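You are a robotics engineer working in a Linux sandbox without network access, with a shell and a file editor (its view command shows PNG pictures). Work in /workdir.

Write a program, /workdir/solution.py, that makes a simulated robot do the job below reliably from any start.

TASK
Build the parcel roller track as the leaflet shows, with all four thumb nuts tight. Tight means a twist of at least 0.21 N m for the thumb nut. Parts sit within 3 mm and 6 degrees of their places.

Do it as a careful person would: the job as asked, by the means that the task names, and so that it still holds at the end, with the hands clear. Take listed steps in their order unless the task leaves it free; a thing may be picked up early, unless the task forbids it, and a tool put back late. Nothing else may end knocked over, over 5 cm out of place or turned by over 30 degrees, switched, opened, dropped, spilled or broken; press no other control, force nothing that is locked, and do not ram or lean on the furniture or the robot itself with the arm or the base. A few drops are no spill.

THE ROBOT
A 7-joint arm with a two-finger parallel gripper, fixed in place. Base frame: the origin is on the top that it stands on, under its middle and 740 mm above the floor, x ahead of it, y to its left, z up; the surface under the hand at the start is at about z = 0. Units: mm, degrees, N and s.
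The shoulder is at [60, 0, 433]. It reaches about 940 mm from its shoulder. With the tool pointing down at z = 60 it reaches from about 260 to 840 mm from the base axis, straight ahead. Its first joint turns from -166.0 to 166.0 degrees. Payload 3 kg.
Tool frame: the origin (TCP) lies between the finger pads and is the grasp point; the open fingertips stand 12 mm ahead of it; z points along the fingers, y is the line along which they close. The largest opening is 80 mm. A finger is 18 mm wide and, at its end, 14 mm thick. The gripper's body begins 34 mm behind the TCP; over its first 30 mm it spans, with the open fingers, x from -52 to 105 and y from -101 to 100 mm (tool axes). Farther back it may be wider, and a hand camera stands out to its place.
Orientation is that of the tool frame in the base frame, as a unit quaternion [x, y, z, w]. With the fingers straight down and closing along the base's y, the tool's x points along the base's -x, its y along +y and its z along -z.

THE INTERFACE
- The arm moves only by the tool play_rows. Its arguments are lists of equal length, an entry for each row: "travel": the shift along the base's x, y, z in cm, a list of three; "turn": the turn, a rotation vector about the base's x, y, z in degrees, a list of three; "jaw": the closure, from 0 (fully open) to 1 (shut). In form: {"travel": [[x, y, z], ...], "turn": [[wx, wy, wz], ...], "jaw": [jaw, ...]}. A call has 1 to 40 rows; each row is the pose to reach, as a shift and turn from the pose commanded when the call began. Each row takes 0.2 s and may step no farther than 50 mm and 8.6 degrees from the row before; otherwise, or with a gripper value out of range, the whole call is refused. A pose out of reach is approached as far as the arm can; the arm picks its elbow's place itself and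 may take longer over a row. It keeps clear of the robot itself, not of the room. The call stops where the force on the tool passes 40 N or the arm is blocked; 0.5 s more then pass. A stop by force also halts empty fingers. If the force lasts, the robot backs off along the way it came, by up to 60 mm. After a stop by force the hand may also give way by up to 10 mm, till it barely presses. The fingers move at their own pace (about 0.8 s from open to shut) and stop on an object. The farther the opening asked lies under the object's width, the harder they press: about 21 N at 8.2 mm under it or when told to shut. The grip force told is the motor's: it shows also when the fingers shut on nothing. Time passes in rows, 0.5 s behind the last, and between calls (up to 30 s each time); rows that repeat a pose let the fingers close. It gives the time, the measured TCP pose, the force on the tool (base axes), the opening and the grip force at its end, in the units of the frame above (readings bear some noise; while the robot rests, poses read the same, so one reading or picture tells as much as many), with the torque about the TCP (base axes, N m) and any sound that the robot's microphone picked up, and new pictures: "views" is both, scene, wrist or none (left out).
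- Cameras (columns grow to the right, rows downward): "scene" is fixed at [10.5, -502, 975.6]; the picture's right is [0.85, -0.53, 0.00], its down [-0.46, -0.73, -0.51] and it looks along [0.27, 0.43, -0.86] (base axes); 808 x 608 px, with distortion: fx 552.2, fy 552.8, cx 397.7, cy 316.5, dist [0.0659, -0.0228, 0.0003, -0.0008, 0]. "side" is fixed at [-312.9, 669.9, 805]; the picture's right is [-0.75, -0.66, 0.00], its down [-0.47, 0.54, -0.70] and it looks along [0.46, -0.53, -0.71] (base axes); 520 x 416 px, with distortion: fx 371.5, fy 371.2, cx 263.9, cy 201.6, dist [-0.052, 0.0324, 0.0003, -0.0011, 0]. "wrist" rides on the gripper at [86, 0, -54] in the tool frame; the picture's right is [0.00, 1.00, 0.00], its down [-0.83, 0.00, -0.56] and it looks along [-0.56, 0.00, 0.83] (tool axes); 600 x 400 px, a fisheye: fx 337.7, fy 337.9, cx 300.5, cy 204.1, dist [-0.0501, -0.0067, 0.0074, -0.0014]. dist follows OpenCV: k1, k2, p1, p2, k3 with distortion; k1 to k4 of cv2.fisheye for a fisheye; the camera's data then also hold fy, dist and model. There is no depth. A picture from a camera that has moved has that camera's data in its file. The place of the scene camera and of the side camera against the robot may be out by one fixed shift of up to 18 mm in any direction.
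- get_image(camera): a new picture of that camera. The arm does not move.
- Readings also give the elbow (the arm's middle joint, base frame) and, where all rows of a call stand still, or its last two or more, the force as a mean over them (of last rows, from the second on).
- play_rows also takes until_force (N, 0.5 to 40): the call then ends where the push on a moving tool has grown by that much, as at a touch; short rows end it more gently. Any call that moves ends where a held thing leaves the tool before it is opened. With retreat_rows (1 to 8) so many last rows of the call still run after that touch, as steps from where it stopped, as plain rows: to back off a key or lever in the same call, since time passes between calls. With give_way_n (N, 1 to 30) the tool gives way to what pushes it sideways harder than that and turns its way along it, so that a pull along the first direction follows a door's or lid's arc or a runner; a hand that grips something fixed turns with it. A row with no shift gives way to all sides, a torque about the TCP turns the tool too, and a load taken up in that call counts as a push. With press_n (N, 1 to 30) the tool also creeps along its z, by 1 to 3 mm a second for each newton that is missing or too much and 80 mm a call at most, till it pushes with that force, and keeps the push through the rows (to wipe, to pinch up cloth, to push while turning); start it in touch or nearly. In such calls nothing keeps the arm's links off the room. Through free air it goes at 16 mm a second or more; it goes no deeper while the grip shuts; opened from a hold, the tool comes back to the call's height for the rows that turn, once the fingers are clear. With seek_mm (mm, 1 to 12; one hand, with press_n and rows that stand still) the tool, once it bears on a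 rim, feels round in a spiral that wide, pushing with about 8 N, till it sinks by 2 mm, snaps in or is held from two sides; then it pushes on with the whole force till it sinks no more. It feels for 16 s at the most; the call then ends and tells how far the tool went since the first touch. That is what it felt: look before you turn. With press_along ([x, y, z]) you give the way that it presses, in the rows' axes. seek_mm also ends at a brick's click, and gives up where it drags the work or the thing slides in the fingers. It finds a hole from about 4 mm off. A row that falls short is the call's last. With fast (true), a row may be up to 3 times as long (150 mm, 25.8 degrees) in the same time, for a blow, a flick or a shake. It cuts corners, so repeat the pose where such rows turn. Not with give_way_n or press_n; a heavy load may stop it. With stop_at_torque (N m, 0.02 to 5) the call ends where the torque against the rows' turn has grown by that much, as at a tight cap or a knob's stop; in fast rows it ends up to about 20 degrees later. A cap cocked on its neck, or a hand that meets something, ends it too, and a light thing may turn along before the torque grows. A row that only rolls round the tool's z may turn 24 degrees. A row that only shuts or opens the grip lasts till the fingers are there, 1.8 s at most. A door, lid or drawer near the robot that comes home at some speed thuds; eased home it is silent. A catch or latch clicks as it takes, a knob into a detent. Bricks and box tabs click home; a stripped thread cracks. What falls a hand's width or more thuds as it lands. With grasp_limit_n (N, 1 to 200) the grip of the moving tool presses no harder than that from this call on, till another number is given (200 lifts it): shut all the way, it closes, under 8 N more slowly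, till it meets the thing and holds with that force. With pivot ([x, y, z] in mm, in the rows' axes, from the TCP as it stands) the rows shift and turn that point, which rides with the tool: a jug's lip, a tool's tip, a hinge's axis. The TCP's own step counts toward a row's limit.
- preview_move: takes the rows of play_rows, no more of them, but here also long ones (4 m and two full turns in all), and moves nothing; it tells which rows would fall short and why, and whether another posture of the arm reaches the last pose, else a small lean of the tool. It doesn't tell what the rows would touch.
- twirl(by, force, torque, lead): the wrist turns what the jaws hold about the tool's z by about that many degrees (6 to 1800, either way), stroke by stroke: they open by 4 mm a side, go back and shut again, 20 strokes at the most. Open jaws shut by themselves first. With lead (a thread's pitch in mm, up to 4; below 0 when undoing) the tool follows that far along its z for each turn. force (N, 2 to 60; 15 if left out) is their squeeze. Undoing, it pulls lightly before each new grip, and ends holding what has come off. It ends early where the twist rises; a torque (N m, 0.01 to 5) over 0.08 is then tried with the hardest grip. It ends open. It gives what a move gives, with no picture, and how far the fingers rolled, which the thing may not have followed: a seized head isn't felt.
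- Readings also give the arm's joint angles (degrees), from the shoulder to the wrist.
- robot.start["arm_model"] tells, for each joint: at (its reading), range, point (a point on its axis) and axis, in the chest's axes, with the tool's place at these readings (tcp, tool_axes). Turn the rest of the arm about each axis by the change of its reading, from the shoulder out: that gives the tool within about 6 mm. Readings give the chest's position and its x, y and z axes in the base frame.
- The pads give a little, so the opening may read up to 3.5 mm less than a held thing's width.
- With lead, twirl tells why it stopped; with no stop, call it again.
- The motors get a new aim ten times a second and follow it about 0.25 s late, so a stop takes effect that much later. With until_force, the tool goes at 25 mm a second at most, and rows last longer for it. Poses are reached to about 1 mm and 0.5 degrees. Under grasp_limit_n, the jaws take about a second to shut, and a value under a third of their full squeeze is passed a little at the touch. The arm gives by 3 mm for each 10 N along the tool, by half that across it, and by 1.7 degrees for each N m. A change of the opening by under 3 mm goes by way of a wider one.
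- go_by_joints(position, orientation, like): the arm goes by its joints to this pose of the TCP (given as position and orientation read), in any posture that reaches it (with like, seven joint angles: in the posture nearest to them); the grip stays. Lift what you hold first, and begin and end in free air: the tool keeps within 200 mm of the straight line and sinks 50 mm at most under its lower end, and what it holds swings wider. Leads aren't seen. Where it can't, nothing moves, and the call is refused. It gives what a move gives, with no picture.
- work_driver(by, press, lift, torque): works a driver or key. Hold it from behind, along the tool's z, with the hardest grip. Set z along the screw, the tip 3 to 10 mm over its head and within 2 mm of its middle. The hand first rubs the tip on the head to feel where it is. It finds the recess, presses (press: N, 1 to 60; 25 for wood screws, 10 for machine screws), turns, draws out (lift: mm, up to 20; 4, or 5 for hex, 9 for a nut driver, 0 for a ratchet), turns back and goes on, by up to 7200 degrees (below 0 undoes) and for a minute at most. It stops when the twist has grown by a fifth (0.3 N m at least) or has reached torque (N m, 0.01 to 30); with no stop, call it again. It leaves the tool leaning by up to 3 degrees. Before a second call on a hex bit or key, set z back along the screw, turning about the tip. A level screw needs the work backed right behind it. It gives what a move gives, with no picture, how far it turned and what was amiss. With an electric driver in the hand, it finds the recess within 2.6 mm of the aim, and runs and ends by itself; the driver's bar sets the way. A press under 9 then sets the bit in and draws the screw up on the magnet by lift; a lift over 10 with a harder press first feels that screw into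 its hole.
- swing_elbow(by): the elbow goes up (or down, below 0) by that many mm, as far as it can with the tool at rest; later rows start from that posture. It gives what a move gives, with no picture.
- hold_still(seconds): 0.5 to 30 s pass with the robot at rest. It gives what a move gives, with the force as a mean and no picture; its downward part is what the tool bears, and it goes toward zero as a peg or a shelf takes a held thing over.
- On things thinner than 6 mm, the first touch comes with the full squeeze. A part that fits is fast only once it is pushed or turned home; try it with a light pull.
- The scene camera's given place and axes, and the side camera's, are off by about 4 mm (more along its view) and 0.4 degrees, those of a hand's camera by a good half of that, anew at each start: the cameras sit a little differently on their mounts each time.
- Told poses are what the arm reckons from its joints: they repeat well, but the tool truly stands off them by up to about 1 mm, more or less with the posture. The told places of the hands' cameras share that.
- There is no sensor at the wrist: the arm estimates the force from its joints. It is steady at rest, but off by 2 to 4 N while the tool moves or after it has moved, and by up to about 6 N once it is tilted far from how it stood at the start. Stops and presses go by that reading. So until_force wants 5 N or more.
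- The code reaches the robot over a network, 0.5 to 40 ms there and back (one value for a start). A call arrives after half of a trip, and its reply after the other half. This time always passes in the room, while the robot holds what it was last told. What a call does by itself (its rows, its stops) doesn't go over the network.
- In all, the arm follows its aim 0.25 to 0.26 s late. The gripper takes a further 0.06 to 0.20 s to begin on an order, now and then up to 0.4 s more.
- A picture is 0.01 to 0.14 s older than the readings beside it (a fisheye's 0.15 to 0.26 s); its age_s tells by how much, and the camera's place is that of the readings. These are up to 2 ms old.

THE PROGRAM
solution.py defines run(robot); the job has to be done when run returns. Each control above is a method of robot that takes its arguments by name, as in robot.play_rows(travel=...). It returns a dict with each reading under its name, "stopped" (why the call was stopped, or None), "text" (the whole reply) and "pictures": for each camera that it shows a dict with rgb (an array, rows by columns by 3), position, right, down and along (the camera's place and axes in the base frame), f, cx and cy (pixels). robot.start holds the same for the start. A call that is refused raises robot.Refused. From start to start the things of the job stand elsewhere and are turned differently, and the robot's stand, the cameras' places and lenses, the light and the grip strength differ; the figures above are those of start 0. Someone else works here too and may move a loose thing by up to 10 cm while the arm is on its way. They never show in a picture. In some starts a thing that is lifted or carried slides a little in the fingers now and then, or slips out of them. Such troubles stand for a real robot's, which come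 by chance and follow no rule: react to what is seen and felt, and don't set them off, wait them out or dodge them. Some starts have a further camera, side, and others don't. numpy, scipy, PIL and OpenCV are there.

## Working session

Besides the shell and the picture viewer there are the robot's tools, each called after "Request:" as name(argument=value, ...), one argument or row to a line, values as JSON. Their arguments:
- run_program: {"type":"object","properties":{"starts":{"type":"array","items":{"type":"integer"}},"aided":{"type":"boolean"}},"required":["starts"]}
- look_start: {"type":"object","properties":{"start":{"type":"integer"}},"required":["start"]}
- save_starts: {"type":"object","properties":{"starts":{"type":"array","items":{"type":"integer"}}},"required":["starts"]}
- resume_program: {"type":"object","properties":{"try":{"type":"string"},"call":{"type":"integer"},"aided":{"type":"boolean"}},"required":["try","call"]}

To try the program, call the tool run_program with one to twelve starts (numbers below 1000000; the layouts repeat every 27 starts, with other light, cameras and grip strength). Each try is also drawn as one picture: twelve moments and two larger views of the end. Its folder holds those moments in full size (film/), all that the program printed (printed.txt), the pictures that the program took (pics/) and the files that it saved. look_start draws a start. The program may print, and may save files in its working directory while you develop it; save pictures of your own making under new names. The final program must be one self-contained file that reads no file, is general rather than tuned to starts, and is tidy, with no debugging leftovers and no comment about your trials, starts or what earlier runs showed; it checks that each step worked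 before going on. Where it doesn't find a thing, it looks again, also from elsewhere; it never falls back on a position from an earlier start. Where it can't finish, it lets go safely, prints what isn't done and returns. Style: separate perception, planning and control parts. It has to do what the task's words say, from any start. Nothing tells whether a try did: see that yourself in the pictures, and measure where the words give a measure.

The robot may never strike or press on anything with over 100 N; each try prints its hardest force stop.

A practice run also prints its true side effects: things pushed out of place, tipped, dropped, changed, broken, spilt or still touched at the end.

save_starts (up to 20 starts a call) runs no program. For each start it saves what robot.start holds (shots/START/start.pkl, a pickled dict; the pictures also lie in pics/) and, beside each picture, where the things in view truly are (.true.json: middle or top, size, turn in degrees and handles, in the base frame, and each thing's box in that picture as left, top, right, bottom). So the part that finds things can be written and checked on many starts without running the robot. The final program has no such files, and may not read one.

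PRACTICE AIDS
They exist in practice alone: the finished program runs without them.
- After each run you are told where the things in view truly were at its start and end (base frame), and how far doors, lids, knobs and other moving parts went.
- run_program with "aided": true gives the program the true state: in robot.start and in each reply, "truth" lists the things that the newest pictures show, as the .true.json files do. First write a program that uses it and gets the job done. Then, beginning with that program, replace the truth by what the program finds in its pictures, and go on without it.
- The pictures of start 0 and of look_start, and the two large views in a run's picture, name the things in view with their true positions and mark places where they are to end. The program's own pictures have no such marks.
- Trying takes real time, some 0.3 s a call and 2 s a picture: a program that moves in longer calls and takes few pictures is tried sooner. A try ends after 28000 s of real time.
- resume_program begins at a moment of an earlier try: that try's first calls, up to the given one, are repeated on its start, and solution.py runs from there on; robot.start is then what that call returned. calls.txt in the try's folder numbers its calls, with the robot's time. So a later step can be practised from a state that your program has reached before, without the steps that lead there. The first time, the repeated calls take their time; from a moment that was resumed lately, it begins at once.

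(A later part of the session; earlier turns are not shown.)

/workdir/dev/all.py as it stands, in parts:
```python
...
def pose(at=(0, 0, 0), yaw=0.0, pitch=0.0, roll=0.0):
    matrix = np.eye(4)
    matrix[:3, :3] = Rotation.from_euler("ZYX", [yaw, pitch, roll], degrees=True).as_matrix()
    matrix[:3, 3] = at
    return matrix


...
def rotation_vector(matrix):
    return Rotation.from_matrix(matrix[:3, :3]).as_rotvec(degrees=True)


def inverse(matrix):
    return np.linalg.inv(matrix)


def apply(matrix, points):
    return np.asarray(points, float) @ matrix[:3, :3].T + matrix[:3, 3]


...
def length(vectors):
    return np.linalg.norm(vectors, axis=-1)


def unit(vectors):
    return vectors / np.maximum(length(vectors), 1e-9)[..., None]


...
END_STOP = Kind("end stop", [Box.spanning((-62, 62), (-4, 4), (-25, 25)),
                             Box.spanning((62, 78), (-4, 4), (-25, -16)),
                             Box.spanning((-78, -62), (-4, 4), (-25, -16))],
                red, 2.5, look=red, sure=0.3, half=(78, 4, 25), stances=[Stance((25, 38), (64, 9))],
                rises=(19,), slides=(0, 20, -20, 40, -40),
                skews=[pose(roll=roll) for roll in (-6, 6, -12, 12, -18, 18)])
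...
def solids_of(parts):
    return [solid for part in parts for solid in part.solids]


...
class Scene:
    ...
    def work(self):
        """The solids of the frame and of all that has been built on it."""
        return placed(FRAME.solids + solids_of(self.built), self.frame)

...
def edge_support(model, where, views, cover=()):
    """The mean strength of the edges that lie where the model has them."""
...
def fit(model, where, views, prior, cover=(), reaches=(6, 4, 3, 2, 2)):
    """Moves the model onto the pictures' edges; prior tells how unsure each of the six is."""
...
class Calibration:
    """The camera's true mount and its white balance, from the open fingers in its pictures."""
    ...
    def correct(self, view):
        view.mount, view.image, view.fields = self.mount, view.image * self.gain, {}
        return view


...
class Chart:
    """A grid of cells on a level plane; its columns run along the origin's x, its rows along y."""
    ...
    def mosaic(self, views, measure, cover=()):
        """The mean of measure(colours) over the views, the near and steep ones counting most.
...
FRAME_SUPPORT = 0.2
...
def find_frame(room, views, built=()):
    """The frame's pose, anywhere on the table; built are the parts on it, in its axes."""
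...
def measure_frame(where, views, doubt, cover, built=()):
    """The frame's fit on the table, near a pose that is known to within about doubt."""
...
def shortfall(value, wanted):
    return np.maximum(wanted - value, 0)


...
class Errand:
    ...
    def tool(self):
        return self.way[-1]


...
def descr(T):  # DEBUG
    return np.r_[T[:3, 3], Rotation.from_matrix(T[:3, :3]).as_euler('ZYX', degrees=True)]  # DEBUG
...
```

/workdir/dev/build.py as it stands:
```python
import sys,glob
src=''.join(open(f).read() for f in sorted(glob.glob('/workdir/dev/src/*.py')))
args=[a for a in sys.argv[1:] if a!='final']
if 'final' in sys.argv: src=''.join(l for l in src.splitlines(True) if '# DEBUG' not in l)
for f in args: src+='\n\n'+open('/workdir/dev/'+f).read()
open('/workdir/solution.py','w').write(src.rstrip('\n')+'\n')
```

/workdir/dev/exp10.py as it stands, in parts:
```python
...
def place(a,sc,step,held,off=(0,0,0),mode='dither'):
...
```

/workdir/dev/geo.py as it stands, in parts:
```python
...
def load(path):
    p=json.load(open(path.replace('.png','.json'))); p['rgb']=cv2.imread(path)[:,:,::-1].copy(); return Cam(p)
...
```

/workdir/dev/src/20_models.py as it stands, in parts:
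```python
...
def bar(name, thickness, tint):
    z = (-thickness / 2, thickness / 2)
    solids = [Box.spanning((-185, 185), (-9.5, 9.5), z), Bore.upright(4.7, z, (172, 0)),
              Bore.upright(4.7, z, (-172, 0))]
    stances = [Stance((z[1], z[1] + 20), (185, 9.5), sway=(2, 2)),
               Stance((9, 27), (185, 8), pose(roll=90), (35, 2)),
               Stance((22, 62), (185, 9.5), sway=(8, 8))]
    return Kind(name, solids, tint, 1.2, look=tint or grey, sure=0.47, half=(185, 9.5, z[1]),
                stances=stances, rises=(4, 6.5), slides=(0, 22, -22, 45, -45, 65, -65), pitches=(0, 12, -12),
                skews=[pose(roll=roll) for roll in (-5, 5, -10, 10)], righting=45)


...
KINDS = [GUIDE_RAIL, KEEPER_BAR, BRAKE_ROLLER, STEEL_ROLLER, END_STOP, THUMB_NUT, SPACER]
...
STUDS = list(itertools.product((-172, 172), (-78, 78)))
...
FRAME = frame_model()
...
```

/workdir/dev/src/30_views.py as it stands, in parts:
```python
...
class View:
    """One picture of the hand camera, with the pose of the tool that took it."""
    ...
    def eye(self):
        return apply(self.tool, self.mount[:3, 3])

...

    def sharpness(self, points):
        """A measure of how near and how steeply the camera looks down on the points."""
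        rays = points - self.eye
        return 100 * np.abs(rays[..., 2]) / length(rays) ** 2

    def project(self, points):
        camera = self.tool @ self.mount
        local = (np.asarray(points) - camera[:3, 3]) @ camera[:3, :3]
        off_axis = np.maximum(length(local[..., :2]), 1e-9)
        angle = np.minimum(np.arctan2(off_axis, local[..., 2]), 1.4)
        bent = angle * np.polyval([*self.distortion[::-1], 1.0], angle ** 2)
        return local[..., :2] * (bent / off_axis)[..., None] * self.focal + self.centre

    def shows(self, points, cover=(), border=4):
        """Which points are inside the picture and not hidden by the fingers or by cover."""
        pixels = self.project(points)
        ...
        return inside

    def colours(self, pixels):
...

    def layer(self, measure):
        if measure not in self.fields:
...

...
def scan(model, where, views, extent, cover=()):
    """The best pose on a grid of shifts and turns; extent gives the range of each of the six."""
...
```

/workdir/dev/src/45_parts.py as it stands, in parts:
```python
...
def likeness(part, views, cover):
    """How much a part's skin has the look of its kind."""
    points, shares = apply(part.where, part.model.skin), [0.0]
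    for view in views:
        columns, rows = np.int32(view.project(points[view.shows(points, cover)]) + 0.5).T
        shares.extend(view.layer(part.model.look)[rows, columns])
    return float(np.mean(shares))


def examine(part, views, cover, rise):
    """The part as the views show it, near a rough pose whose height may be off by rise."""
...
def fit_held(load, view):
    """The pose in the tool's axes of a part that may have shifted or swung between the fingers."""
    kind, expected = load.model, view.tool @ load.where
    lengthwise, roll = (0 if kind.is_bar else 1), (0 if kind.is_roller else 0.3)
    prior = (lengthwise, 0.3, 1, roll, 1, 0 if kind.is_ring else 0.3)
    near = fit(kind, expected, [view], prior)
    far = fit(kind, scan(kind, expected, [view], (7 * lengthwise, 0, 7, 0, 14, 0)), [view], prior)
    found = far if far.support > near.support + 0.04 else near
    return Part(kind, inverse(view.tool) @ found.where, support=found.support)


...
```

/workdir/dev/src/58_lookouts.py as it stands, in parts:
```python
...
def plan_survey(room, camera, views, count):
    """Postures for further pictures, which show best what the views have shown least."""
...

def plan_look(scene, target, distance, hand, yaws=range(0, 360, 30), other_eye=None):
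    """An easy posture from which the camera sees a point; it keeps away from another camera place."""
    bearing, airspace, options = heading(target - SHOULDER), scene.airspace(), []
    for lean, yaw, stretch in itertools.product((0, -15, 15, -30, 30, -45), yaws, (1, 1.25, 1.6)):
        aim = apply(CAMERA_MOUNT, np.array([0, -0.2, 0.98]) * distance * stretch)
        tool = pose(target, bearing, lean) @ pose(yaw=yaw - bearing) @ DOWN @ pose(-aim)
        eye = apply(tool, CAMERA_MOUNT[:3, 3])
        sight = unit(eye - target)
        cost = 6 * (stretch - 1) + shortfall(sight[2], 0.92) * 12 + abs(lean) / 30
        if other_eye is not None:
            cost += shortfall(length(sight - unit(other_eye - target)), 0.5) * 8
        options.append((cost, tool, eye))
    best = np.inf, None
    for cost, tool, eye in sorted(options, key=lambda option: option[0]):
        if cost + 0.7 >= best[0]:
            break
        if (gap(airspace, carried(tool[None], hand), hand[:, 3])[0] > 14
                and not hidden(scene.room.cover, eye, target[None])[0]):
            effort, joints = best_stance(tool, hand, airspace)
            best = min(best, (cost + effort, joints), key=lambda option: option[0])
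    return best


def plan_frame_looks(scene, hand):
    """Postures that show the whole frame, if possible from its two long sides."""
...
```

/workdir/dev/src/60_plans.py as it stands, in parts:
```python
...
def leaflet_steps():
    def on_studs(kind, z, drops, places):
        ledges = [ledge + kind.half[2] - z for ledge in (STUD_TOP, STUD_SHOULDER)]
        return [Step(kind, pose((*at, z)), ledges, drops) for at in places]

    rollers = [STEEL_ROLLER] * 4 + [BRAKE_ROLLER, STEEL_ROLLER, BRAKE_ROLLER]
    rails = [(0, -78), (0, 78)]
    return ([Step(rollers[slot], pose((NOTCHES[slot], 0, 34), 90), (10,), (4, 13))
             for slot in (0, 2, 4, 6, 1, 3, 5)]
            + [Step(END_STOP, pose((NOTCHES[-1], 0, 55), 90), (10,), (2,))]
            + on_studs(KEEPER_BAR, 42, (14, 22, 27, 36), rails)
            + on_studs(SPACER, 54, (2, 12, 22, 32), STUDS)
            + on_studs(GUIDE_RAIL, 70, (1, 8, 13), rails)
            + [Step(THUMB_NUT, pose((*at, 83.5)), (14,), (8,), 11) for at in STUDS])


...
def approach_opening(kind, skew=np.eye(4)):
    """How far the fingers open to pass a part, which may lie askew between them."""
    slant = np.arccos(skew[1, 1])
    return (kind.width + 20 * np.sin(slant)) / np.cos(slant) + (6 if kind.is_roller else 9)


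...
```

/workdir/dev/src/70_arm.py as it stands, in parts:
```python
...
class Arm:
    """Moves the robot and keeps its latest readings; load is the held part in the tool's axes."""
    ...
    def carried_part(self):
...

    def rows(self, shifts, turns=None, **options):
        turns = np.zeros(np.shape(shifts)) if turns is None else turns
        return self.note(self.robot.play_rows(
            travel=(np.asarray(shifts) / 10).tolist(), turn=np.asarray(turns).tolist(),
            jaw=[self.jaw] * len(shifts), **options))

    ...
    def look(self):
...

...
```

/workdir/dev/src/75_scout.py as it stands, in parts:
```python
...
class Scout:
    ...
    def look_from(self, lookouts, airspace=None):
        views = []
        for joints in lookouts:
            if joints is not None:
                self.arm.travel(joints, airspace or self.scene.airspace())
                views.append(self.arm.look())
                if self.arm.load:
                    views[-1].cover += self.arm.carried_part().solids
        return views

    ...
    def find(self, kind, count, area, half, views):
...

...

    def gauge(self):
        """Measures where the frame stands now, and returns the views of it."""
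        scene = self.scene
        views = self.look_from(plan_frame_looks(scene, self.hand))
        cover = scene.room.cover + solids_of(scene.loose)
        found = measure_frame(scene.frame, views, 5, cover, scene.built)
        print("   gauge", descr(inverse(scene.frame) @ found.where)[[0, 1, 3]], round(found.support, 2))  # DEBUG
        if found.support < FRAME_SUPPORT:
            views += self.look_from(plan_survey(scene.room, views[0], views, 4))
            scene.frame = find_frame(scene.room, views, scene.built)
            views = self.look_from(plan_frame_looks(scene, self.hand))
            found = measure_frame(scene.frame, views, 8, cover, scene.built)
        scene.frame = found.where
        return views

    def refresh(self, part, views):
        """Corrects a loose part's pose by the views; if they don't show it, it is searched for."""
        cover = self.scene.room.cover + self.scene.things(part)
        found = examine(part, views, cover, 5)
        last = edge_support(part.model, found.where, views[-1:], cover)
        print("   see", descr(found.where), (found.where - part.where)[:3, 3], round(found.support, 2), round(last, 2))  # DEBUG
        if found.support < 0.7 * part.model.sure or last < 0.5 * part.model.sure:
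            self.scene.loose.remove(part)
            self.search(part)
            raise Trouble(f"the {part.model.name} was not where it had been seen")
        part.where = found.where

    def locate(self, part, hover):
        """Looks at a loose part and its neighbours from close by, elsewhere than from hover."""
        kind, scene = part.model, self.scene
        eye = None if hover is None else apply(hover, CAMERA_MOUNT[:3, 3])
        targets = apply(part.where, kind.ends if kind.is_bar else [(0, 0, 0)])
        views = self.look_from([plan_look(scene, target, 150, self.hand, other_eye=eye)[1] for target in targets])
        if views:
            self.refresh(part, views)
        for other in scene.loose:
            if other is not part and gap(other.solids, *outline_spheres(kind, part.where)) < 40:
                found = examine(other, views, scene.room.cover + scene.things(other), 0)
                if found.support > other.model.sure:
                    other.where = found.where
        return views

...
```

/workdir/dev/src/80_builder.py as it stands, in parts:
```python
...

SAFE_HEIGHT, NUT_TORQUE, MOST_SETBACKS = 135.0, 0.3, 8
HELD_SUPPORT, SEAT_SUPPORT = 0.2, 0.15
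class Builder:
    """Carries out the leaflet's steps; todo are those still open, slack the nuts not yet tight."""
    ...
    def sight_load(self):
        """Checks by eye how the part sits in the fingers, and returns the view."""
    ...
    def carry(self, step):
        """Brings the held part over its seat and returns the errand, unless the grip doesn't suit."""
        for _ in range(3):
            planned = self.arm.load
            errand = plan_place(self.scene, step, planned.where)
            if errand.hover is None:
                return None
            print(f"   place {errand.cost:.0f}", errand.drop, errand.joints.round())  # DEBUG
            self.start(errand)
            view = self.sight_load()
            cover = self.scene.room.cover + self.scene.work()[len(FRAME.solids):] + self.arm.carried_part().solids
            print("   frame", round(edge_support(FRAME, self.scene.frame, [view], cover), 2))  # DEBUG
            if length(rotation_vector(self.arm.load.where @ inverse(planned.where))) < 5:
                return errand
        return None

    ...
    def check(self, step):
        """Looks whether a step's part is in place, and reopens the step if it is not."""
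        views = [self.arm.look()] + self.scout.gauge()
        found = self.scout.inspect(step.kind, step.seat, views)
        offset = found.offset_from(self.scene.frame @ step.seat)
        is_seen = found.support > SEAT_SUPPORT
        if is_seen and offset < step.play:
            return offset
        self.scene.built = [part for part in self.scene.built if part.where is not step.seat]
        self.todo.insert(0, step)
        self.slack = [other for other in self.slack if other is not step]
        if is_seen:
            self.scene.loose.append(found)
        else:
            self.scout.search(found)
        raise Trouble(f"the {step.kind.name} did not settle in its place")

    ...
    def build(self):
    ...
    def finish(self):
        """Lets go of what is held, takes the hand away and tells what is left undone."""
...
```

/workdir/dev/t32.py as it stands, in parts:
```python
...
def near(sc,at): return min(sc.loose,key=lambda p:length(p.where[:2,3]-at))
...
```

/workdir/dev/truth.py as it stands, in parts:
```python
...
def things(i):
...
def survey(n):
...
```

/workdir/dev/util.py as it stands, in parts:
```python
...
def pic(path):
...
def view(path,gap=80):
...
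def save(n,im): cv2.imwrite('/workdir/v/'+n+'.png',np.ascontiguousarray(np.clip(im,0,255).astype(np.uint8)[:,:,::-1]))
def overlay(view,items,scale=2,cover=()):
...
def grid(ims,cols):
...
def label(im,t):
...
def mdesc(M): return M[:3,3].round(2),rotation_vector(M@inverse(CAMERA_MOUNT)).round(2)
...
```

```bash
cd /workdir; ls runs/035_start10/pics | head -8; ls runs/035_start10/pics | wc -l; head -12 runs/035_start10/calls.txt | cut -c1-200; tail -2 runs/035_start10/calls.txt | cut -c1-200; ls -la --time-style=full-iso runs/035_start10/pics | sed -n '4p;$p'; ls -la --time-style=full-iso runs/035_start10; cat dev/lib.py; python3 -c "
import json;d=json.load(open('shots/10/pics/000_scene.true.json'));print(d.keys());print(d['things'][:3])"; df -h /workdir | tail -1; du -sh runs/035_start10
```

```text
000_scene.json
000_scene.png
000_side.json
000_side.png
000_wrist.json
000_wrist.png
003_wrist.json
003_wrist.png
388
1 0.8 s play_rows
2 2.6 s go_by_joints
3 3.3 s play_rows
4 5.1 s go_by_joints
5 5.8 s play_rows
6 8.0 s go_by_joints
7 8.7 s play_rows
8 10.7 s go_by_joints
9 11.4 s play_rows
10 13.8 s go_by_joints
11 15.3 s play_rows
12 19.1 s go_by_joints
1035 1711.0 s go_by_joints
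1036 1711.7 s play_rows
-rw-r--r-- 1 agent agent    273 1970-01-01 00:00:00.000000000 +0000 000_scene.json
-rw-r--r-- 1 agent agent 398601 1970-01-01 00:00:00.000000000 +0000 963_wrist.png
total 1608
drwxr-xr-x  4 agent agent    4096 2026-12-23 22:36:11.703258119 +0000 .
drwxr-xr-x 74 agent agent    4096 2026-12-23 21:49:03.015138810 +0000 ..
-rw-r--r--  1 agent agent   24017 1970-01-01 00:00:00.000000000 +0000 calls.txt
drwxr-xr-x  2 agent agent    4096 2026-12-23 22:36:11.627258116 +0000 film
-rw-r--r--  1 agent agent 1462360 1970-01-01 00:00:00.000000000 +0000 film.png
drwxr-xr-x  2 agent agent   20480 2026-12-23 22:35:09.224398588 +0000 pics
-rw-r--r--  1 agent agent   15706 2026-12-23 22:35:09.523255497 +0000 printed.txt
-rw-r--r--  1 agent agent   98470 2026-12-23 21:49:03.021176457 +0000 solution.py
import glob as _g
exec(compile(''.join(open(f).read() for f in sorted(_g.glob('/workdir/dev/src/*.py'))),'/workdir/dev/all.py','exec'))
open('/workdir/dev/all.py','w').write(''.join(open(f).read() for f in sorted(_g.glob('/workdir/dev/src/*.py'))))
np.set_printoptions(precision=2,suppress=True,linewidth=160)
dict_keys(['time_s', 'things'])
[{'name': 'track frame', 'centre': [355.0, 147.0, 45.0], 'size': [370.0, 176.0, 90.0], 'yaw': -93.0, 'tilt': 0, 'foot_top_z': [0.0, 90.0], 'box': [449, 185, 584, 358]}, {'name': 'steel roller', 'centre': [49.0, 496.0, 15.0], 'size': [30.0, 156.0, 30.0], 'yaw': -163.0, 'tilt': 73, 'foot_top_z': [-3.0, 34.0], 'box': [415, 137, 427, 177]}, {'name': 'steel roller', 'centre': [201.0, 700.0, 15.0], 'size': [30.0, 156.0, 30.0], 'yaw': -89.0, 'tilt': 0, 'foot_top_z': [0.0, 30.0], 'box': [469, 115, 527, 135]}]
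/dev/vda        252G  2.7G   79G   4% /
76M	runs/035_start10
```

```bash
cd /workdir/dev; cat t27.py t31.py; ls
```

```text
from truth import *
import sys
R=pickle.load(open('rooms2.pkl','rb'))
STOCK={GUIDE_RAIL:2,KEEPER_BAR:2,BRAKE_ROLLER:2,STEEL_ROLLER:5,END_STOP:1,THUMB_NUT:4,SPACER:4}
for n in map(int,sys.argv[1:]):
    _,vs=survey(n); room=Room(*R[n][:2]); F=R[n][2]; tp=true_parts(n%27); t=time.time()
    work=placed(FRAME.solids,F); known=work+OWN_BASE; out=[]; allp=[]
    for k,c in STOCK.items():
        extra=[Box.spanning((130,200),(-68,68),(0,75)).moved(F)] if k is END_STOP else []
        ps=find_parts(k,c,room.table,TABLE_HALF,vs,room.cover+work,known+extra); allp+=ps
        known=known+[s for p in ps for s in p.solids]; o=[]
        for p in ps:
            d=min([length(p.where[:3,3]-q.where[:3,3]) for q in tp if q.model is k]+[99])
            o.append(f'{p.support*100:.0f}'+(f'*{d:.0f}' if 4<d<40 else '')+('' if p.stance is k.stances[0] else f'S{k.stances.index(p.stance)}'))
        out.append(','.join(o)+(' MISSING' if len(ps)<c else ''))
    print(n,' | '.join(out),round(time.time()-t),flush=True)
    pickle.dump([(p.model.name,p.where,p.model.stances.index(p.stance),p.support) for p in allp],open(f'inv{n}.pkl','wb'))
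from truth import *
import sys
R=pickle.load(open('rooms2.pkl','rb'))
def scene_of(n):
    _,vs=survey(n); room=Room(*R[n][:2]); sc=Scene(room,R[n][2],find_bare_table(room,vs)); tp=true_parts(n%27)
    for nm,w,si,s in pickle.load(open(f'inv{n}.pkl','rb')):
        k=NAMED[nm]; p=Part(k,w,k.stances[si],s)
        q=min([q for q in tp if q.model is k],key=lambda q:apart(q.where,w),default=None)
        if q is not None and apart(q.where,w)<15: p.where[:3,3]=q.where[:3,3]
        elif k.is_ring and si==0: p.where[2,3]=k.half[2]+(8 if w[2,3]>k.half[2]+4.5 else 0)
        sc.loose.append(p)
    return sc
def gripof(e):
    a=e.tool@e.held; sk=np.degrees(np.arccos(np.clip(abs(a[:3,0]@e.part.where[:3,0]),0,1))) if e.part.model.is_roller else 0 if e.part.model.is_ring else np.degrees(np.arccos(np.clip(abs(a[:3,1]@e.part.where[:3,1]),0,1)))
    g=inverse(e.held); return f's{g[0,3]:.0f}r{g[2,3]:.0f}p{tilt(g):.0f}t{tilt(e.tool):.0f}k{sk:.0f}'
if __name__=='__main__':
  for n in map(int,sys.argv[1:]):
    n+=54; sc=scene_of(n); t=time.time(); out=[]; H=hand_spheres(40); todo=leaflet_steps()
    while todo:
        stage=[s for s in todo if s.kind is todo[0].kind or s.kind.is_roller]; e=Errand()
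        for p in sc.loose:
            st=next((s for s in stage if s.kind is p.model),None)
            if st and p.model.is_roller and FRAME_BLOCK.moved(sc.frame).distance(p.where[:3,3])<65:
                e=plan_transfer(sc,[p],st)
                if e.part: break
        if not e.part:
            st=todo[0]; e=plan_transfer(sc,[p for p in sc.loose if p.model is st.kind],st)
        p=e.part; todo.remove(st)
        if p is None:
            p=[p for p in sc.loose if p.model is st.kind][0]; e=plan_rescue(sc,p); d=plan_set_down(sc,Part(p.model,e.held),e.width+4) if e.cost<np.inf else Errand()
            out.append(f'[{st.kind.name} {p.where[:3,3].round()} rescue {e.cost:.0f} down {d.cost:.0f} plain {plan_place(sc,st,inverse(pose((0,0,st.kind.rises[0]))@DOWN)).cost:.0f}]')
        else: out.append(f'{e.cost:.0f}'+(gripof(e) if e.cost>17 or not gripof(e).endswith('k0') else ''))
        if e.cost<np.inf and min(plan_look(sc,apply(p.where,x),150,H,other_eye=apply(e.hover,CAMERA_MOUNT[:3,3]))[0] for x in p.model.ends*p.model.is_bar)==np.inf: out.append('NOLOOK')
        sc.loose.remove(p); sc.built.append(Part(st.kind,st.seat))
        if st.kind is THUMB_NUT:
            e=plan_spin(sc,sc.frame@st.seat); out[-1]+=f'/{e.stroke}({e.cost:.0f})'
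    print(n%27,' '.join(out),f'{time.time()-t:.0f}s',flush=True)
013_start0.pkl
013_start28.pkl
all.py
build.py
cal.py
cal0.pkl
cal0b.pkl
dims.py
exp1.py
exp10.py
exp10r.py
exp11.py
exp12.py
exp13.py
exp14.py
exp15.py
exp16.py
exp17.py
exp18.py
exp2.py
exp3.py
exp4.py
exp5.py
exp6.py
exp7.py
exp8.py
exp9.py
exp_base.py
geo.py
inv54.pkl
inv55.pkl
inv56.pkl
inv57.pkl
inv58.pkl
inv59.pkl
inv60.pkl
inv61.pkl
inv62.pkl
inv63.pkl
inv64.pkl
inv65.pkl
inv66.pkl
inv67.pkl
inv68.pkl
inv69.pkl
inv70.pkl
inv71.pkl
inv72.pkl
inv73.pkl
inv74.pkl
inv75.pkl
inv76.pkl
inv77.pkl
inv78.pkl
inv79.pkl
inv80.pkl
kin0.py
lib.py
mini.py
mont.py
mos.pkl
o1
o2
o3
o4
rooms.pkl
rooms2.pkl
src
src_bak_s6
t1.py
t10.py
t11.py
t12.py
t13.py
t14.py
t15.py
t16.py
t17.py
t18.py
t19.py
t2.py
t20.py
t21.py
t22.py
t23.py
t24.py
t25.py
t26.py
t27.py
t28.py
t29.py
t3.py
t30.py
t31.py
t32.py
t33.py
t34.py
t35.py
t36.py
t37.py
t4.py
t5.py
t6.py
t7.py
t8.py
t9.py
truth.py
util.py
```

```bash
cd /workdir; for d in runs/031_* runs/032_* runs/033_* runs/024* runs/022*; do echo $d $(stat -c '%y' $d/solution.py | cut -c12-19) $(stat -c '%y' $d/printed.txt | cut -c12-19) $(tail -1 $d/calls.txt | cut -c1-30); done; python3 - <<'E'
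import re,collections
L=[l.split() for l in open('/workdir/runs/035_start10/calls.txt')]
t=0;d=collections.defaultdict(list)
for l in L:
    d[l[3]].append(float(l[1])-t); t=float(l[1])
import numpy as np
for k,v in d.items(): v=np.array(v); print(k,len(v),v.sum(),np.percentile(v,[10,50,90,99]))
E
```

```text
runs/031_start54 19:53:14 19:53:15 30 43.7 s play_rows
runs/031_start55 19:54:32 19:54:33 30 43.1 s play_rows
runs/031_start56 19:53:12 19:53:12 30 45.0 s play_rows
runs/031_start57 19:53:13 19:53:14 31 43.5 s play_rows
runs/031_start58 19:53:45 19:53:45 34 49.2 s play_rows
runs/031_start59 19:53:49 19:53:50 33 48.0 s play_rows
runs/031_start60 19:53:51 19:53:52 31 44.3 s play_rows
runs/031_start61 19:53:12 19:53:13 32 45.6 s play_rows
runs/031_start62 19:53:47 19:53:48 33 49.6 s play_rows
runs/032_start63 19:57:09 19:57:10 31 45.8 s play_rows
runs/032_start64 19:57:11 19:57:12 31 45.4 s play_rows
runs/032_start65 19:57:11 19:57:11 31 43.1 s play_rows
runs/032_start66 19:57:45 19:57:46 32 48.5 s play_rows
runs/032_start67 19:57:48 19:57:49 33 47.7 s play_rows
runs/032_start68 19:57:47 19:57:48 32 44.5 s play_rows
runs/032_start69 19:58:31 19:58:31 30 41.2 s play_rows
runs/032_start70 19:57:46 19:57:47 34 51.1 s play_rows
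runs/032_start71 19:57:09 19:57:09 34 51.4 s play_rows
runs/033_start72 20:01:03 20:01:04 33 48.8 s play_rows
runs/033_start73 20:00:28 20:00:28 31 46.2 s play_rows
runs/033_start74 20:01:05 20:01:06 35 51.7 s play_rows
runs/033_start75 20:01:52 20:01:53 32 44.4 s play_rows
runs/033_start76 20:01:09 20:01:09 31 47.6 s play_rows
runs/033_start77 20:01:07 20:01:07 35 52.2 s play_rows
runs/033_start78 20:00:27 20:00:27 31 46.0 s play_rows
runs/033_start79 20:00:27 20:00:28 32 44.0 s play_rows
runs/033_start80 20:00:26 20:00:26 32 42.5 s play_rows
runs/024_start0 18:23:32 18:32:43 322 480.2 s play_rows
runs/022_start0 18:04:03 18:16:27 412 536.1 s play_rows
play_rows 734 1016.8999999999995 [0.7 1.  2.5 4.3]
go_by_joints 302 694.8000000000005 [1.3   2.2   3.1   5.895]
```

```bash
cd /workdir/dev; cat > t40.py <<'E'
from truth import *
fs=sorted(glob.glob('/workdir/runs/035_start10/pics/*_wrist.png'),key=lambda f:int(f.split('/')[-1].split('_')[0]))
vs=[view(f) for f in fs]
for f,v in zip(fs,vs):
    if abs(v.tool[1,3]-590)<130 and abs(v.tool[0,3]-345)<150: print(f[-14:],descr(v.tool))
print([t for t in things(10) if t['name']=='end stop'])
E
OMP_NUM_THREADS=1 python3 t40.py
```

```text
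/029_wrist.png [ 429.43  640.77  239.77 -119.95  -10.14 -179.89]
/031_wrist.png [ 388.98  571.2   239.89 -119.9   -32.17  179.94]
/144_wrist.png [ 487.77  473.3   104.65 -179.86   -0.23 -179.88]
/147_wrist.png [459.57 473.15 106.76 -87.92  -0.09 179.87]
/255_wrist.png [ 199.52  700.38   98.79 -178.28   -0.14  179.88]
/346_wrist.png [ 361.51  590.25  113.27  179.89   -0.09 -179.82]
/350_wrist.png [339.18 590.3  121.92   0.36  -0.19 179.83]
[{'name': 'end stop', 'centre': [335.0, 590.0, 33.0], 'size': [8.0, 156.0, 50.0], 'yaw': -90.0, 'tilt': 0, 'foot_top_z': [8.0, 58.0], 'box': [498, 64, 566, 184]}]
```

```bash
cd /workdir/dev; cat > t41.py <<'E'
from truth import *
R='/workdir/runs/035_start10/pics/'
ring=[view(R+f'{n:03d}_wrist.png') for n in (3,5,7,9,11)] if False else None
fs=sorted(glob.glob(R+'*_wrist.png'),key=lambda f:int(f.split('/')[-1].split('_')[0]))
c=Calibration([view(f) for f in fs[1:6]])
print(mdesc(c.mount))
def V(n,gap): return c.correct(view(R+f'{n:03d}_wrist.png',gap))
vs=[V(346,34),V(350,17)]
tr=pose((335,590,33),180)
print([edge_support(END_STOP,tr,[v]) for v in vs],[edge_support(END_STOP,pose((339.6,590,23),180),[v]) for v in vs])
f=fit(END_STOP,tr,vs,(2,2,2,0,0,1)); print(descr(f.where),f.support)
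save('a',grid([overlay(v,[(END_STOP,f.where)],1.5) for v in vs],2))
E
OMP_NUM_THREADS=1 python3 t41.py
```

```text
(array([ 86.79,   0.61, -57.76]), array([-0.07,  0.09,  0.14]))
[0.2892718444355157, 0.38721228825362697] [0.4586669570383757, 0.40676679813743766]
[ 333.02  590.42   31.2  -179.88   -0.     -0.  ] 0.5309119602072292
```

View /workdir/v/a.png

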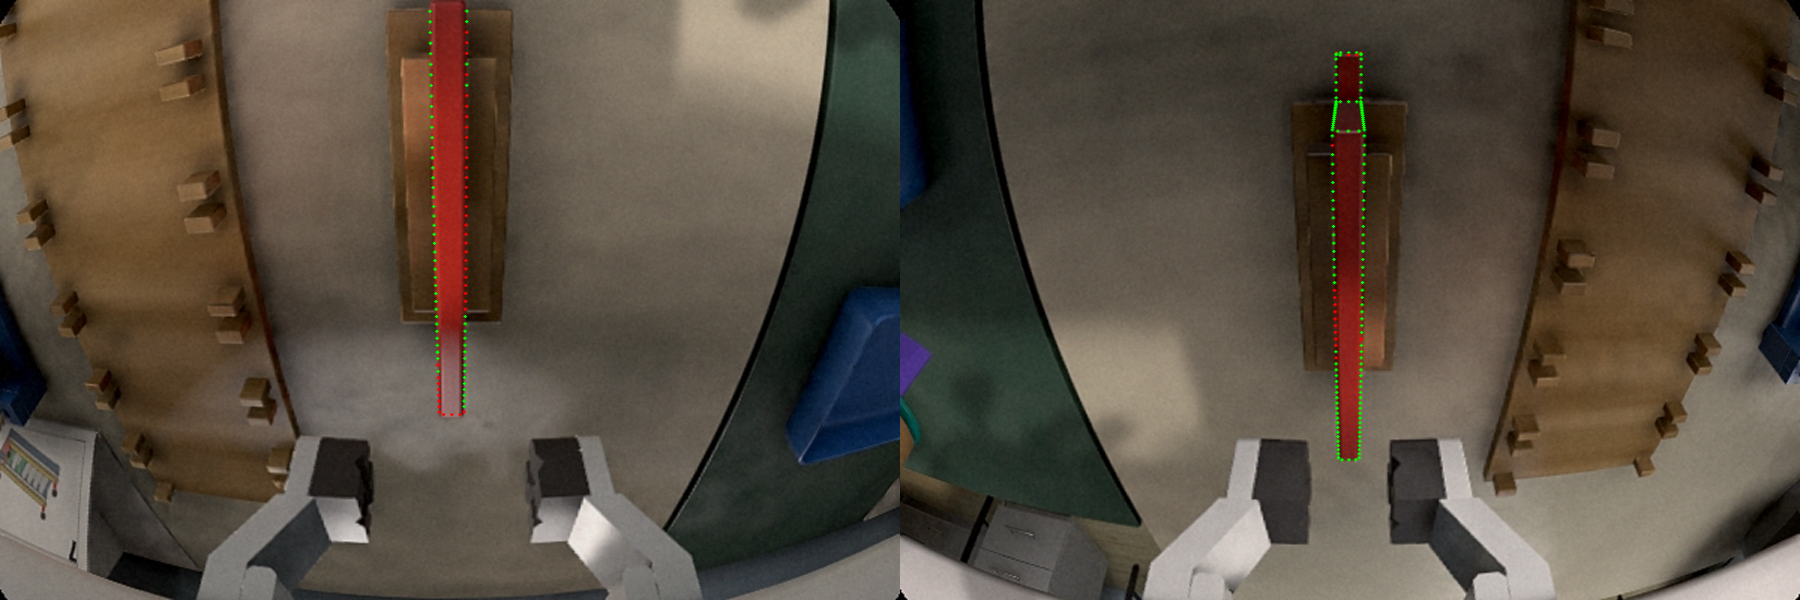

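```bash
cd /workdir/dev; cp -r src src_bak_s7; python3 - <<'E'
import re
def sub(f,a,b,n=1):
    s=open('src/'+f).read(); assert s.count(a)>=1,(f,a); open('src/'+f,'w').write(s.replace(a,b) if n==0 else s.replace(a,b,n))
# 1 likeness
sub('45_parts.py','''    points, shares = apply(part.where, part.model.skin), [0.0]
    for view in views:
        columns, rows = np.int32(view.project(points[view.shows(points, cover)]) + 0.5).T
        shares.extend(view.layer(part.model.look)[rows, columns])
    return float(np.mean(shares))
''','''    points, shares = apply(part.where, part.model.skin), [0.0]
    reach = 15 * part.model.is_ring
    patch = Chart(pose(), (1.3 * reach,) * 2, 1.3).points
    for view in views:
        shares += [part.model.look(view.colours(view.project(point + patch)))[reach, reach]
                   for point in points[view.shows(points, cover)]]
    return float(np.mean(shares))
''')
# 2 parallax across the part
sub('58_lookouts.py','''def plan_look(scene, target, distance, hand, yaws=range(0, 360, 30), other_eye=None):
    """An easy posture from which the camera sees a point; it keeps away from another camera place."""''',
'''def plan_look(scene, target, distance, hand, yaws=range(0, 360, 30), other_eye=None, axis=np.zeros(3)):
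    """An easy posture from which the camera sees a point.

    It keeps away from another camera place; a distance along a part's axis doesn't count for that.
    """''')
sub('58_lookouts.py','''            cost += shortfall(length(sight - unit(other_eye - target)), 0.5) * 8
''','''            parallax = sight - unit(other_eye - target)
            cost += shortfall(length(parallax - parallax @ axis * axis), 0.5) * 10
''')
sub('75_scout.py','''        views = self.look_from([plan_look(scene, target, 150, self.hand, other_eye=eye)[1] for target in targets])
''','''        axis = part.where[:3, 0] * (not kind.is_ring)
        views = self.look_from([plan_look(scene, target, 150, self.hand, other_eye=eye, axis=axis)[1]
                                for target in targets])
''')
# 3 bars lie flat
sub('20_models.py','(185, 9.5), sway=(2, 2))','(185, 9.5), sway=(0, 2))')
sub('20_models.py','(185, 9.5), sway=(8, 8))','(185, 9.5), sway=(0, 8))')
# 4
sub('60_plans.py','(6 if kind.is_roller else 9)','(6 if kind.is_roller or kind.is_bar else 9)')
# 5
sub('60_plans.py','(10,), (4, 13))','(10,), (4, 15))')
# 6 gauge
s=open('src/75_scout.py').read()
a=s.index('    def gauge(self):'); b=s.index('    def refresh(')
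s=s[:a]+'''    def sight_frame(self, views, doubt):
        scene = self.scene
        return measure_frame(scene.frame, views, doubt, scene.room.cover + solids_of(scene.loose), scene.built)

    def frame_stands(self, views, within):
        """Whether the views show the frame where it was last measured."""
        found = self.sight_frame(views, 5)
        studs = np.c_[STUDS, np.zeros(4)]
        shift = length(apply(found.where, studs) - apply(self.scene.frame, studs)).max()
        print("   frame", round(shift, 1), round(found.support, 2))  # DEBUG
        return found.support > 1.5 * FRAME_SUPPORT and shift < within

    def gauge(self, within=0.0):
        """Measures the frame anew, unless it stands within so much of its place; returns the views."""
        scene = self.scene
        looks = sorted(plan_frame_looks(scene, self.hand), key=lambda joints: length(joints - self.arm.joints))
        views = self.look_from(looks[:1])
        if within and self.frame_stands(views, within):
            return views
        views += self.look_from(looks[1:])
        found = self.sight_frame(views, 5)
        print("   gauge", descr(inverse(scene.frame) @ found.where)[[0, 1, 3]], round(found.support, 2))  # DEBUG
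        if found.support < 1.5 * FRAME_SUPPORT:
            views += self.look_from(plan_survey(scene.room, self.arm.look(), views, 4))
            scene.frame = find_frame(scene.room, views, scene.built)
            views = self.look_from(plan_frame_looks(scene, self.hand))
            found = self.sight_frame(views, 8)
        scene.frame = found.where
        return views

'''+s[b:]
s=s.replace('''                views.append(self.arm.look())
                if self.arm.load:
                    views[-1].cover += self.arm.carried_part().solids
''','''                views.append(self.arm.look().behind(self.arm.carried_solids()))
''')
open('src/75_scout.py','w').write(s)
sub('30_views.py','''    def sharpness(self''','''    def behind(self, solids):
        """The same picture, with what the solids hide left out."""
        other = copy.copy(self)
        other.cover = self.cover + solids
        return other

    def sharpness(self''')
sub('70_arm.py','''    def rows(self''','''    def carried_solids(self):
        return self.carried_part().solids if self.load else []

    def rows(self''')
sub('80_builder.py','''        for _ in range(3):
            planned = self.arm.load
''','''        for attempt in range(4):
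            planned = self.arm.load
''')
sub('80_builder.py','''            view = self.sight_load()
            cover = self.scene.room.cover + self.scene.work()[len(FRAME.solids):] + self.arm.carried_part().solids
            print("   frame", round(edge_support(FRAME, self.scene.frame, [view], cover), 2))  # DEBUG
            if length(rotation_vector(self.arm.load.where @ inverse(planned.where))) < 5:
                return errand
''','''            view = self.sight_load().behind(self.arm.carried_solids())
            if attempt == 0 and not self.scout.frame_stands([view], 3):
                self.scout.gauge()
            elif length(rotation_vector(self.arm.load.where @ inverse(planned.where))) < 5:
                return errand
''')
sub('80_builder.py','views = [self.arm.look()] + self.scout.gauge()','views = [self.arm.look()] + self.scout.gauge(1.3)')
sub('80_builder.py','135.0, 0.3, 8','135.0, 0.3, 25')
# 7 held
sub('45_parts.py','''    near = fit(kind, expected, [view], prior)
    far = fit(kind, scan(kind, expected, [view], (7 * lengthwise, 0, 7, 0, 14, 0)), [view], prior)
    found = far if far.support > near.support + 0.04 else near
''','''    found = fit(kind, expected, [view], prior)
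    for extent, margin in (((9 * lengthwise, 0, 0, 0, 0, 0), 0.02), ((7 * lengthwise, 0, 7, 0, 14, 0), 0.05)):
        other = fit(kind, scan(kind, expected, [view], extent), [view], prior)
        found = other if other.support > found.support + margin else found
''')
E
cat > dbg.py <<'E'
# ---- development hooks (not part of the final program)
import pickle as _pk, time as _tm, builtins as _bi
_LOG = open("log.txt", "w"); _REC = []; _STATES = {}; _TRUTH = {}


class _Proxy:
    def __init__(self, robot):
        self._r, self.n, self.t, self.Refused, self.start = robot, 0, 0.0, robot.Refused, robot.start

    def __getattr__(self, name):
        def call(**k):
            self.n += 1
            r = getattr(self._r, name)(**k)
            self.t = r.get("time_s", self.t)
            if r.get("pictures") and "truth" in r:
                _TRUTH[self.n] = r["truth"]
            if r.get("sound") or "heard" in r["text"]:
                print("   sound", r.get("sound") or r["text"][r["text"].find("heard") - 30:][:120])
            return r
        return call


_P = None


def print(*a, **k):
    s = " ".join(str(x) for x in a)
    _LOG.write(f"{_P.n if _P else 0:4d} {_P.t if _P else 0:5.0f} {s}\n"); _LOG.flush()
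    if s.startswith(("Setback", "Not done", "The roller", "##")):
        _bi.print(_P.n, s[:150])


def _enc(x):
    if isinstance(x, View):
        return ("view", x.number, x.tool, _enc(x.cover))
    if isinstance(x, Stance):
        return next(("stance", k.name, i) for k in KINDS for i, s in enumerate(k.stances) if s is x)
    if isinstance(x, Model):
        return ("model", x.name)
    if isinstance(x, Solid):
        return ("solid", type(x).__name__, np.float32(x.frame[:3]), np.float32(x.half))
    if isinstance(x, (Part, Scene, Room, Step, Fit, Errand)):
        return ("obj", type(x).__name__, {k: _enc(v) for k, v in x.__dict__.items()})
    if isinstance(x, (list, tuple)):
        return ("list", [_enc(v) for v in x])
    return ("raw", x)


def _record(name):
    inner = globals()[name]

    def outer(*a):
        args = _enc(a); r = inner(*a)
        if name != "examine" or not _IN_FIND:
            _REC.append((name, _P.n, args, _enc(r)))
        return r
    globals()[name] = outer


_IN_FIND = []
_find = find_parts


def find_parts(*a):
    _IN_FIND.append(1)
    try:
        return _find(*a)
    finally:
        _IN_FIND.pop()


for _n in ("examine", "fit_held", "fit_seated", "measure_frame", "find_parts"):
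    _record(_n)
_look = Arm.look


def _look2(self):
    v = _look(self); v.number = _P.n
    return v


Arm.look = _look2
_advance = Builder.advance


def _dump(b):
    c = b.arm.calibration
    _pk.dump(dict(rec=_REC, states=_STATES, truth=_TRUTH, cal=(c.mount, c.gain) if c else None), open("rec.pkl", "wb"))


def _advance2(self):
    _STATES[_P.n] = _enc([self.scene, self.todo, self.slack, self.arm.load, self.arm.joints])
    _dump(self)
    _advance(self)


Builder.advance = _advance2


def _prepare(builder):
    pass


def run(robot):
    global _P
    _P = _Proxy(robot); t0 = _tm.time()
    builder = Builder(_P)
    _prepare(builder)
    try:
        builder.build()
        builder.finish()
    except BaseException:
        import traceback; print("## " + traceback.format_exc()[-140:]); print(traceback.format_exc())
    _dump(builder)
    print(f"## robot {_P.t:.0f} s, real {_tm.time() - t0:.0f} s, cpu {_tm.process_time():.0f} s")
E
cat > rec.py <<'E'
from truth import *
MODELS={m.name:m for m in KINDS+[FRAME]}
class Rec:
    def __init__(self,run):
        self.dir=glob.glob(f'/workdir/runs/*{run}')[-1]; d=pickle.load(open(self.dir+'/rec.pkl','rb')); self.__dict__.update(d); self.cache={}
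    def view(self,n,tool=None):
        if n not in self.cache:
            v=View(pic(f'{self.dir}/pics/{n:03d}_wrist.png'),np.eye(4) if tool is None else tool,80); v.mount=self.cal[0]; v.image=v.image*self.cal[1]; v.number=n
            if len(self.cache)>30: self.cache.clear()
            self.cache[n]=v
        return copy.copy(self.cache[n])
    def dec(self,x):
        t=x[0]
        if t=='view': v=self.view(x[1],x[2]); v.tool=x[2]; v.cover=self.dec(x[3]); return v
        if t=='stance': return MODELS[x[1]].stances[x[2]]
        if t=='model': return MODELS[x[1]]
        if t=='solid': return globals()[x[1]](np.vstack([np.float64(x[2]),(0,0,0,1)]),x[3])
        if t=='obj':
            o=globals()[x[1]].__new__(globals()[x[1]]); o.__dict__.update({k:self.dec(v) for k,v in x[2].items()}); return o
        if t=='list': return [self.dec(v) for v in x[1]]
        return x[1]
    def calls(self,name,lo=0,hi=1e9):
        for nm,n,a,r in self.rec:
            if nm==name and lo<=n<=hi: yield n,self.dec(a),self.dec(r)
    def state(self,n):
        return self.dec(self.states[max(k for k in self.states if k<=n)])
    def true(self,n,part):
        T=self.truth.get(n) or []
        if isinstance(T,dict): T=T.get('things',T)
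        T=[t for t in T if t['name']==part.model.name]
        t=min(T,key=lambda t:length(t['centre']-part.where[:3,3]),default=None)
        return t if t and length(t['centre']-part.where[:3,3])<25 else None
E
python3 build.py dbg.py; (OMP_NUM_THREADS=1 python3 - <<'E'
import re
s=open('/workdir/dev/t27.py').read().replace("    pickle.dump","    #")
open('/workdir/dev/t27b.py','w').write(s)
E
OMP_NUM_THREADS=1 python3 t27b.py 54 58 63 71 76 77 > o1 & OMP_NUM_THREADS=1 python3 t27b.py 56 60 66 70 78 80 > o2; wait; cat o1 o2)
```

```text
54 58,55 | 65,64 | 42,42 | 48,47,46,45,39 | 39 | 70,68,66,66 | 62,53,51,46 19
58 61,56 | 68,64 | 49,40 | 52,51,51,44,42 | 49 | 68,67,67,66 | 64,55,55,51 19
63 59,59 | 63,59 | 51,46 | 51,50,48,47,46 | 45 | 70,69,68,66 | 59,56,56,54 20
71 51,49 | 64,59 | 43,42 | 45,44,44,43*4,43 | 37 | 63,62,60,58 | 54,51,48,46 18
76 51,50 | 60,55 | 44,41 | 47,46,46,45*5,40 | 39 | 59,58,57,55 | 51*4,48,47,47 19
77 65,57 | 75,73 | 51,44 | 64,61,59,54,45*8 | 47 | 70,68,68,63 | 67*4,60S1,58S1,55*4S2 25
56 52,51 | 54,50 | 50*5,47 | 48,48,44,44,44*5 | 45*5 | 65,61,61,58 | 63,51,49,46 19
60 60,54*7 | 60*9,58*9 | 51*4,41 | 56,54,52,51,51 | 48 | 71,70,70,69 | 59,59,58,56 20
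66 65,64 | 65,64 | 53,52 | 56,50,50,49,45*5 | 47 | 72,71,70,69 | 61,57,54,50 19
70 61,59 | 67,64 | 51,46 | 55,55,54,53,53 | 43 | 68,68,64,64 | 60,55,54,53 18
78 71,62 | 65,64 | 48,43 | 55,55,54,51,50 | 43 | 68S1,68,67S1,51S1 | 69,65,60,60 34
80 54S1,53 | 60,58 | 49,44 | 48,48,48,47,40 | 38 | 68,67,66,59 | 53,52,52,52 23
```

```bash
cd /workdir/dev; cat > t42.py <<'E'
from truth import *
ims=[]
for n in map(int,sys.argv[1:]) if (sys:=__import__('sys')) else ():
    room,vs=survey(54+n)
    ch=Chart(pose((330,250,10)),(430,650),1.6); m,seen=ch.mosaic(vs,lambda c:c,room.cover)
    im=np.ascontiguousarray(np.clip(m*1.2,0,255).astype(np.uint8))
    for r in (840,):
        cv2.circle(im,(int((0-330+430)/1.6),int((0-250+650)/1.6)),int(r/1.6),(255,0,255),1)
    ims.append(label(im[::-1],n))
save('a',grid(ims,len(ims)))
E
OMP_NUM_THREADS=1 python3 t42.py 8 20 4; python3 -c "
from truth import *
for n in (8,20,4,11,14):
  print(n,[(t['name'][:5],t['centre'],t['yaw']) for t in things(n) if np.hypot(*t['centre'][:2])>700])"
```

```text
8 [('steel', [385.0, 772.0, 15.0], -118.0), ('brake', [460.0, 550.0, 23.0], 0.0), ('brake', [510.0, 550.0, 23.0], 0.0), ('end s', [335.0, 690.0, 33.0], -90.0)]
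20 [('steel', [870.0, 201.0, 15.0], 32.0), ('brake', [714.0, 63.0, 23.0], -45.0), ('steel', [824.0, -34.0, 15.0], -174.0), ('brake', [750.0, 28.0, 23.0], -45.0), ('end s', [725.0, 251.0, 33.0], -135.0)]
4 [('brake', [596.0, 611.0, 15.0], 41.0), ('steel', [424.0, 646.0, 15.0], 81.0), ('brake', [400.0, 756.0, 15.0], -62.0), ('end s', [335.0, 690.0, 33.0], -90.0)]
11 [('steel', [303.0, 782.0, 15.0], 124.0), ('brake', [602.0, 558.0, 15.0], -151.0), ('brake', [510.0, 550.0, 23.0], 0.0), ('end s', [335.0, 690.0, 33.0], -90.0)]
14 [('steel', [147.0, 755.0, 15.0], 163.0), ('brake', [460.0, 600.0, 23.0], 0.0), ('steel', [410.0, 600.0, 23.0], 0.0), ('brake', [577.0, 662.0, 15.0], 60.0), ('end s', [335.0, 740.0, 33.0], -90.0)]
```

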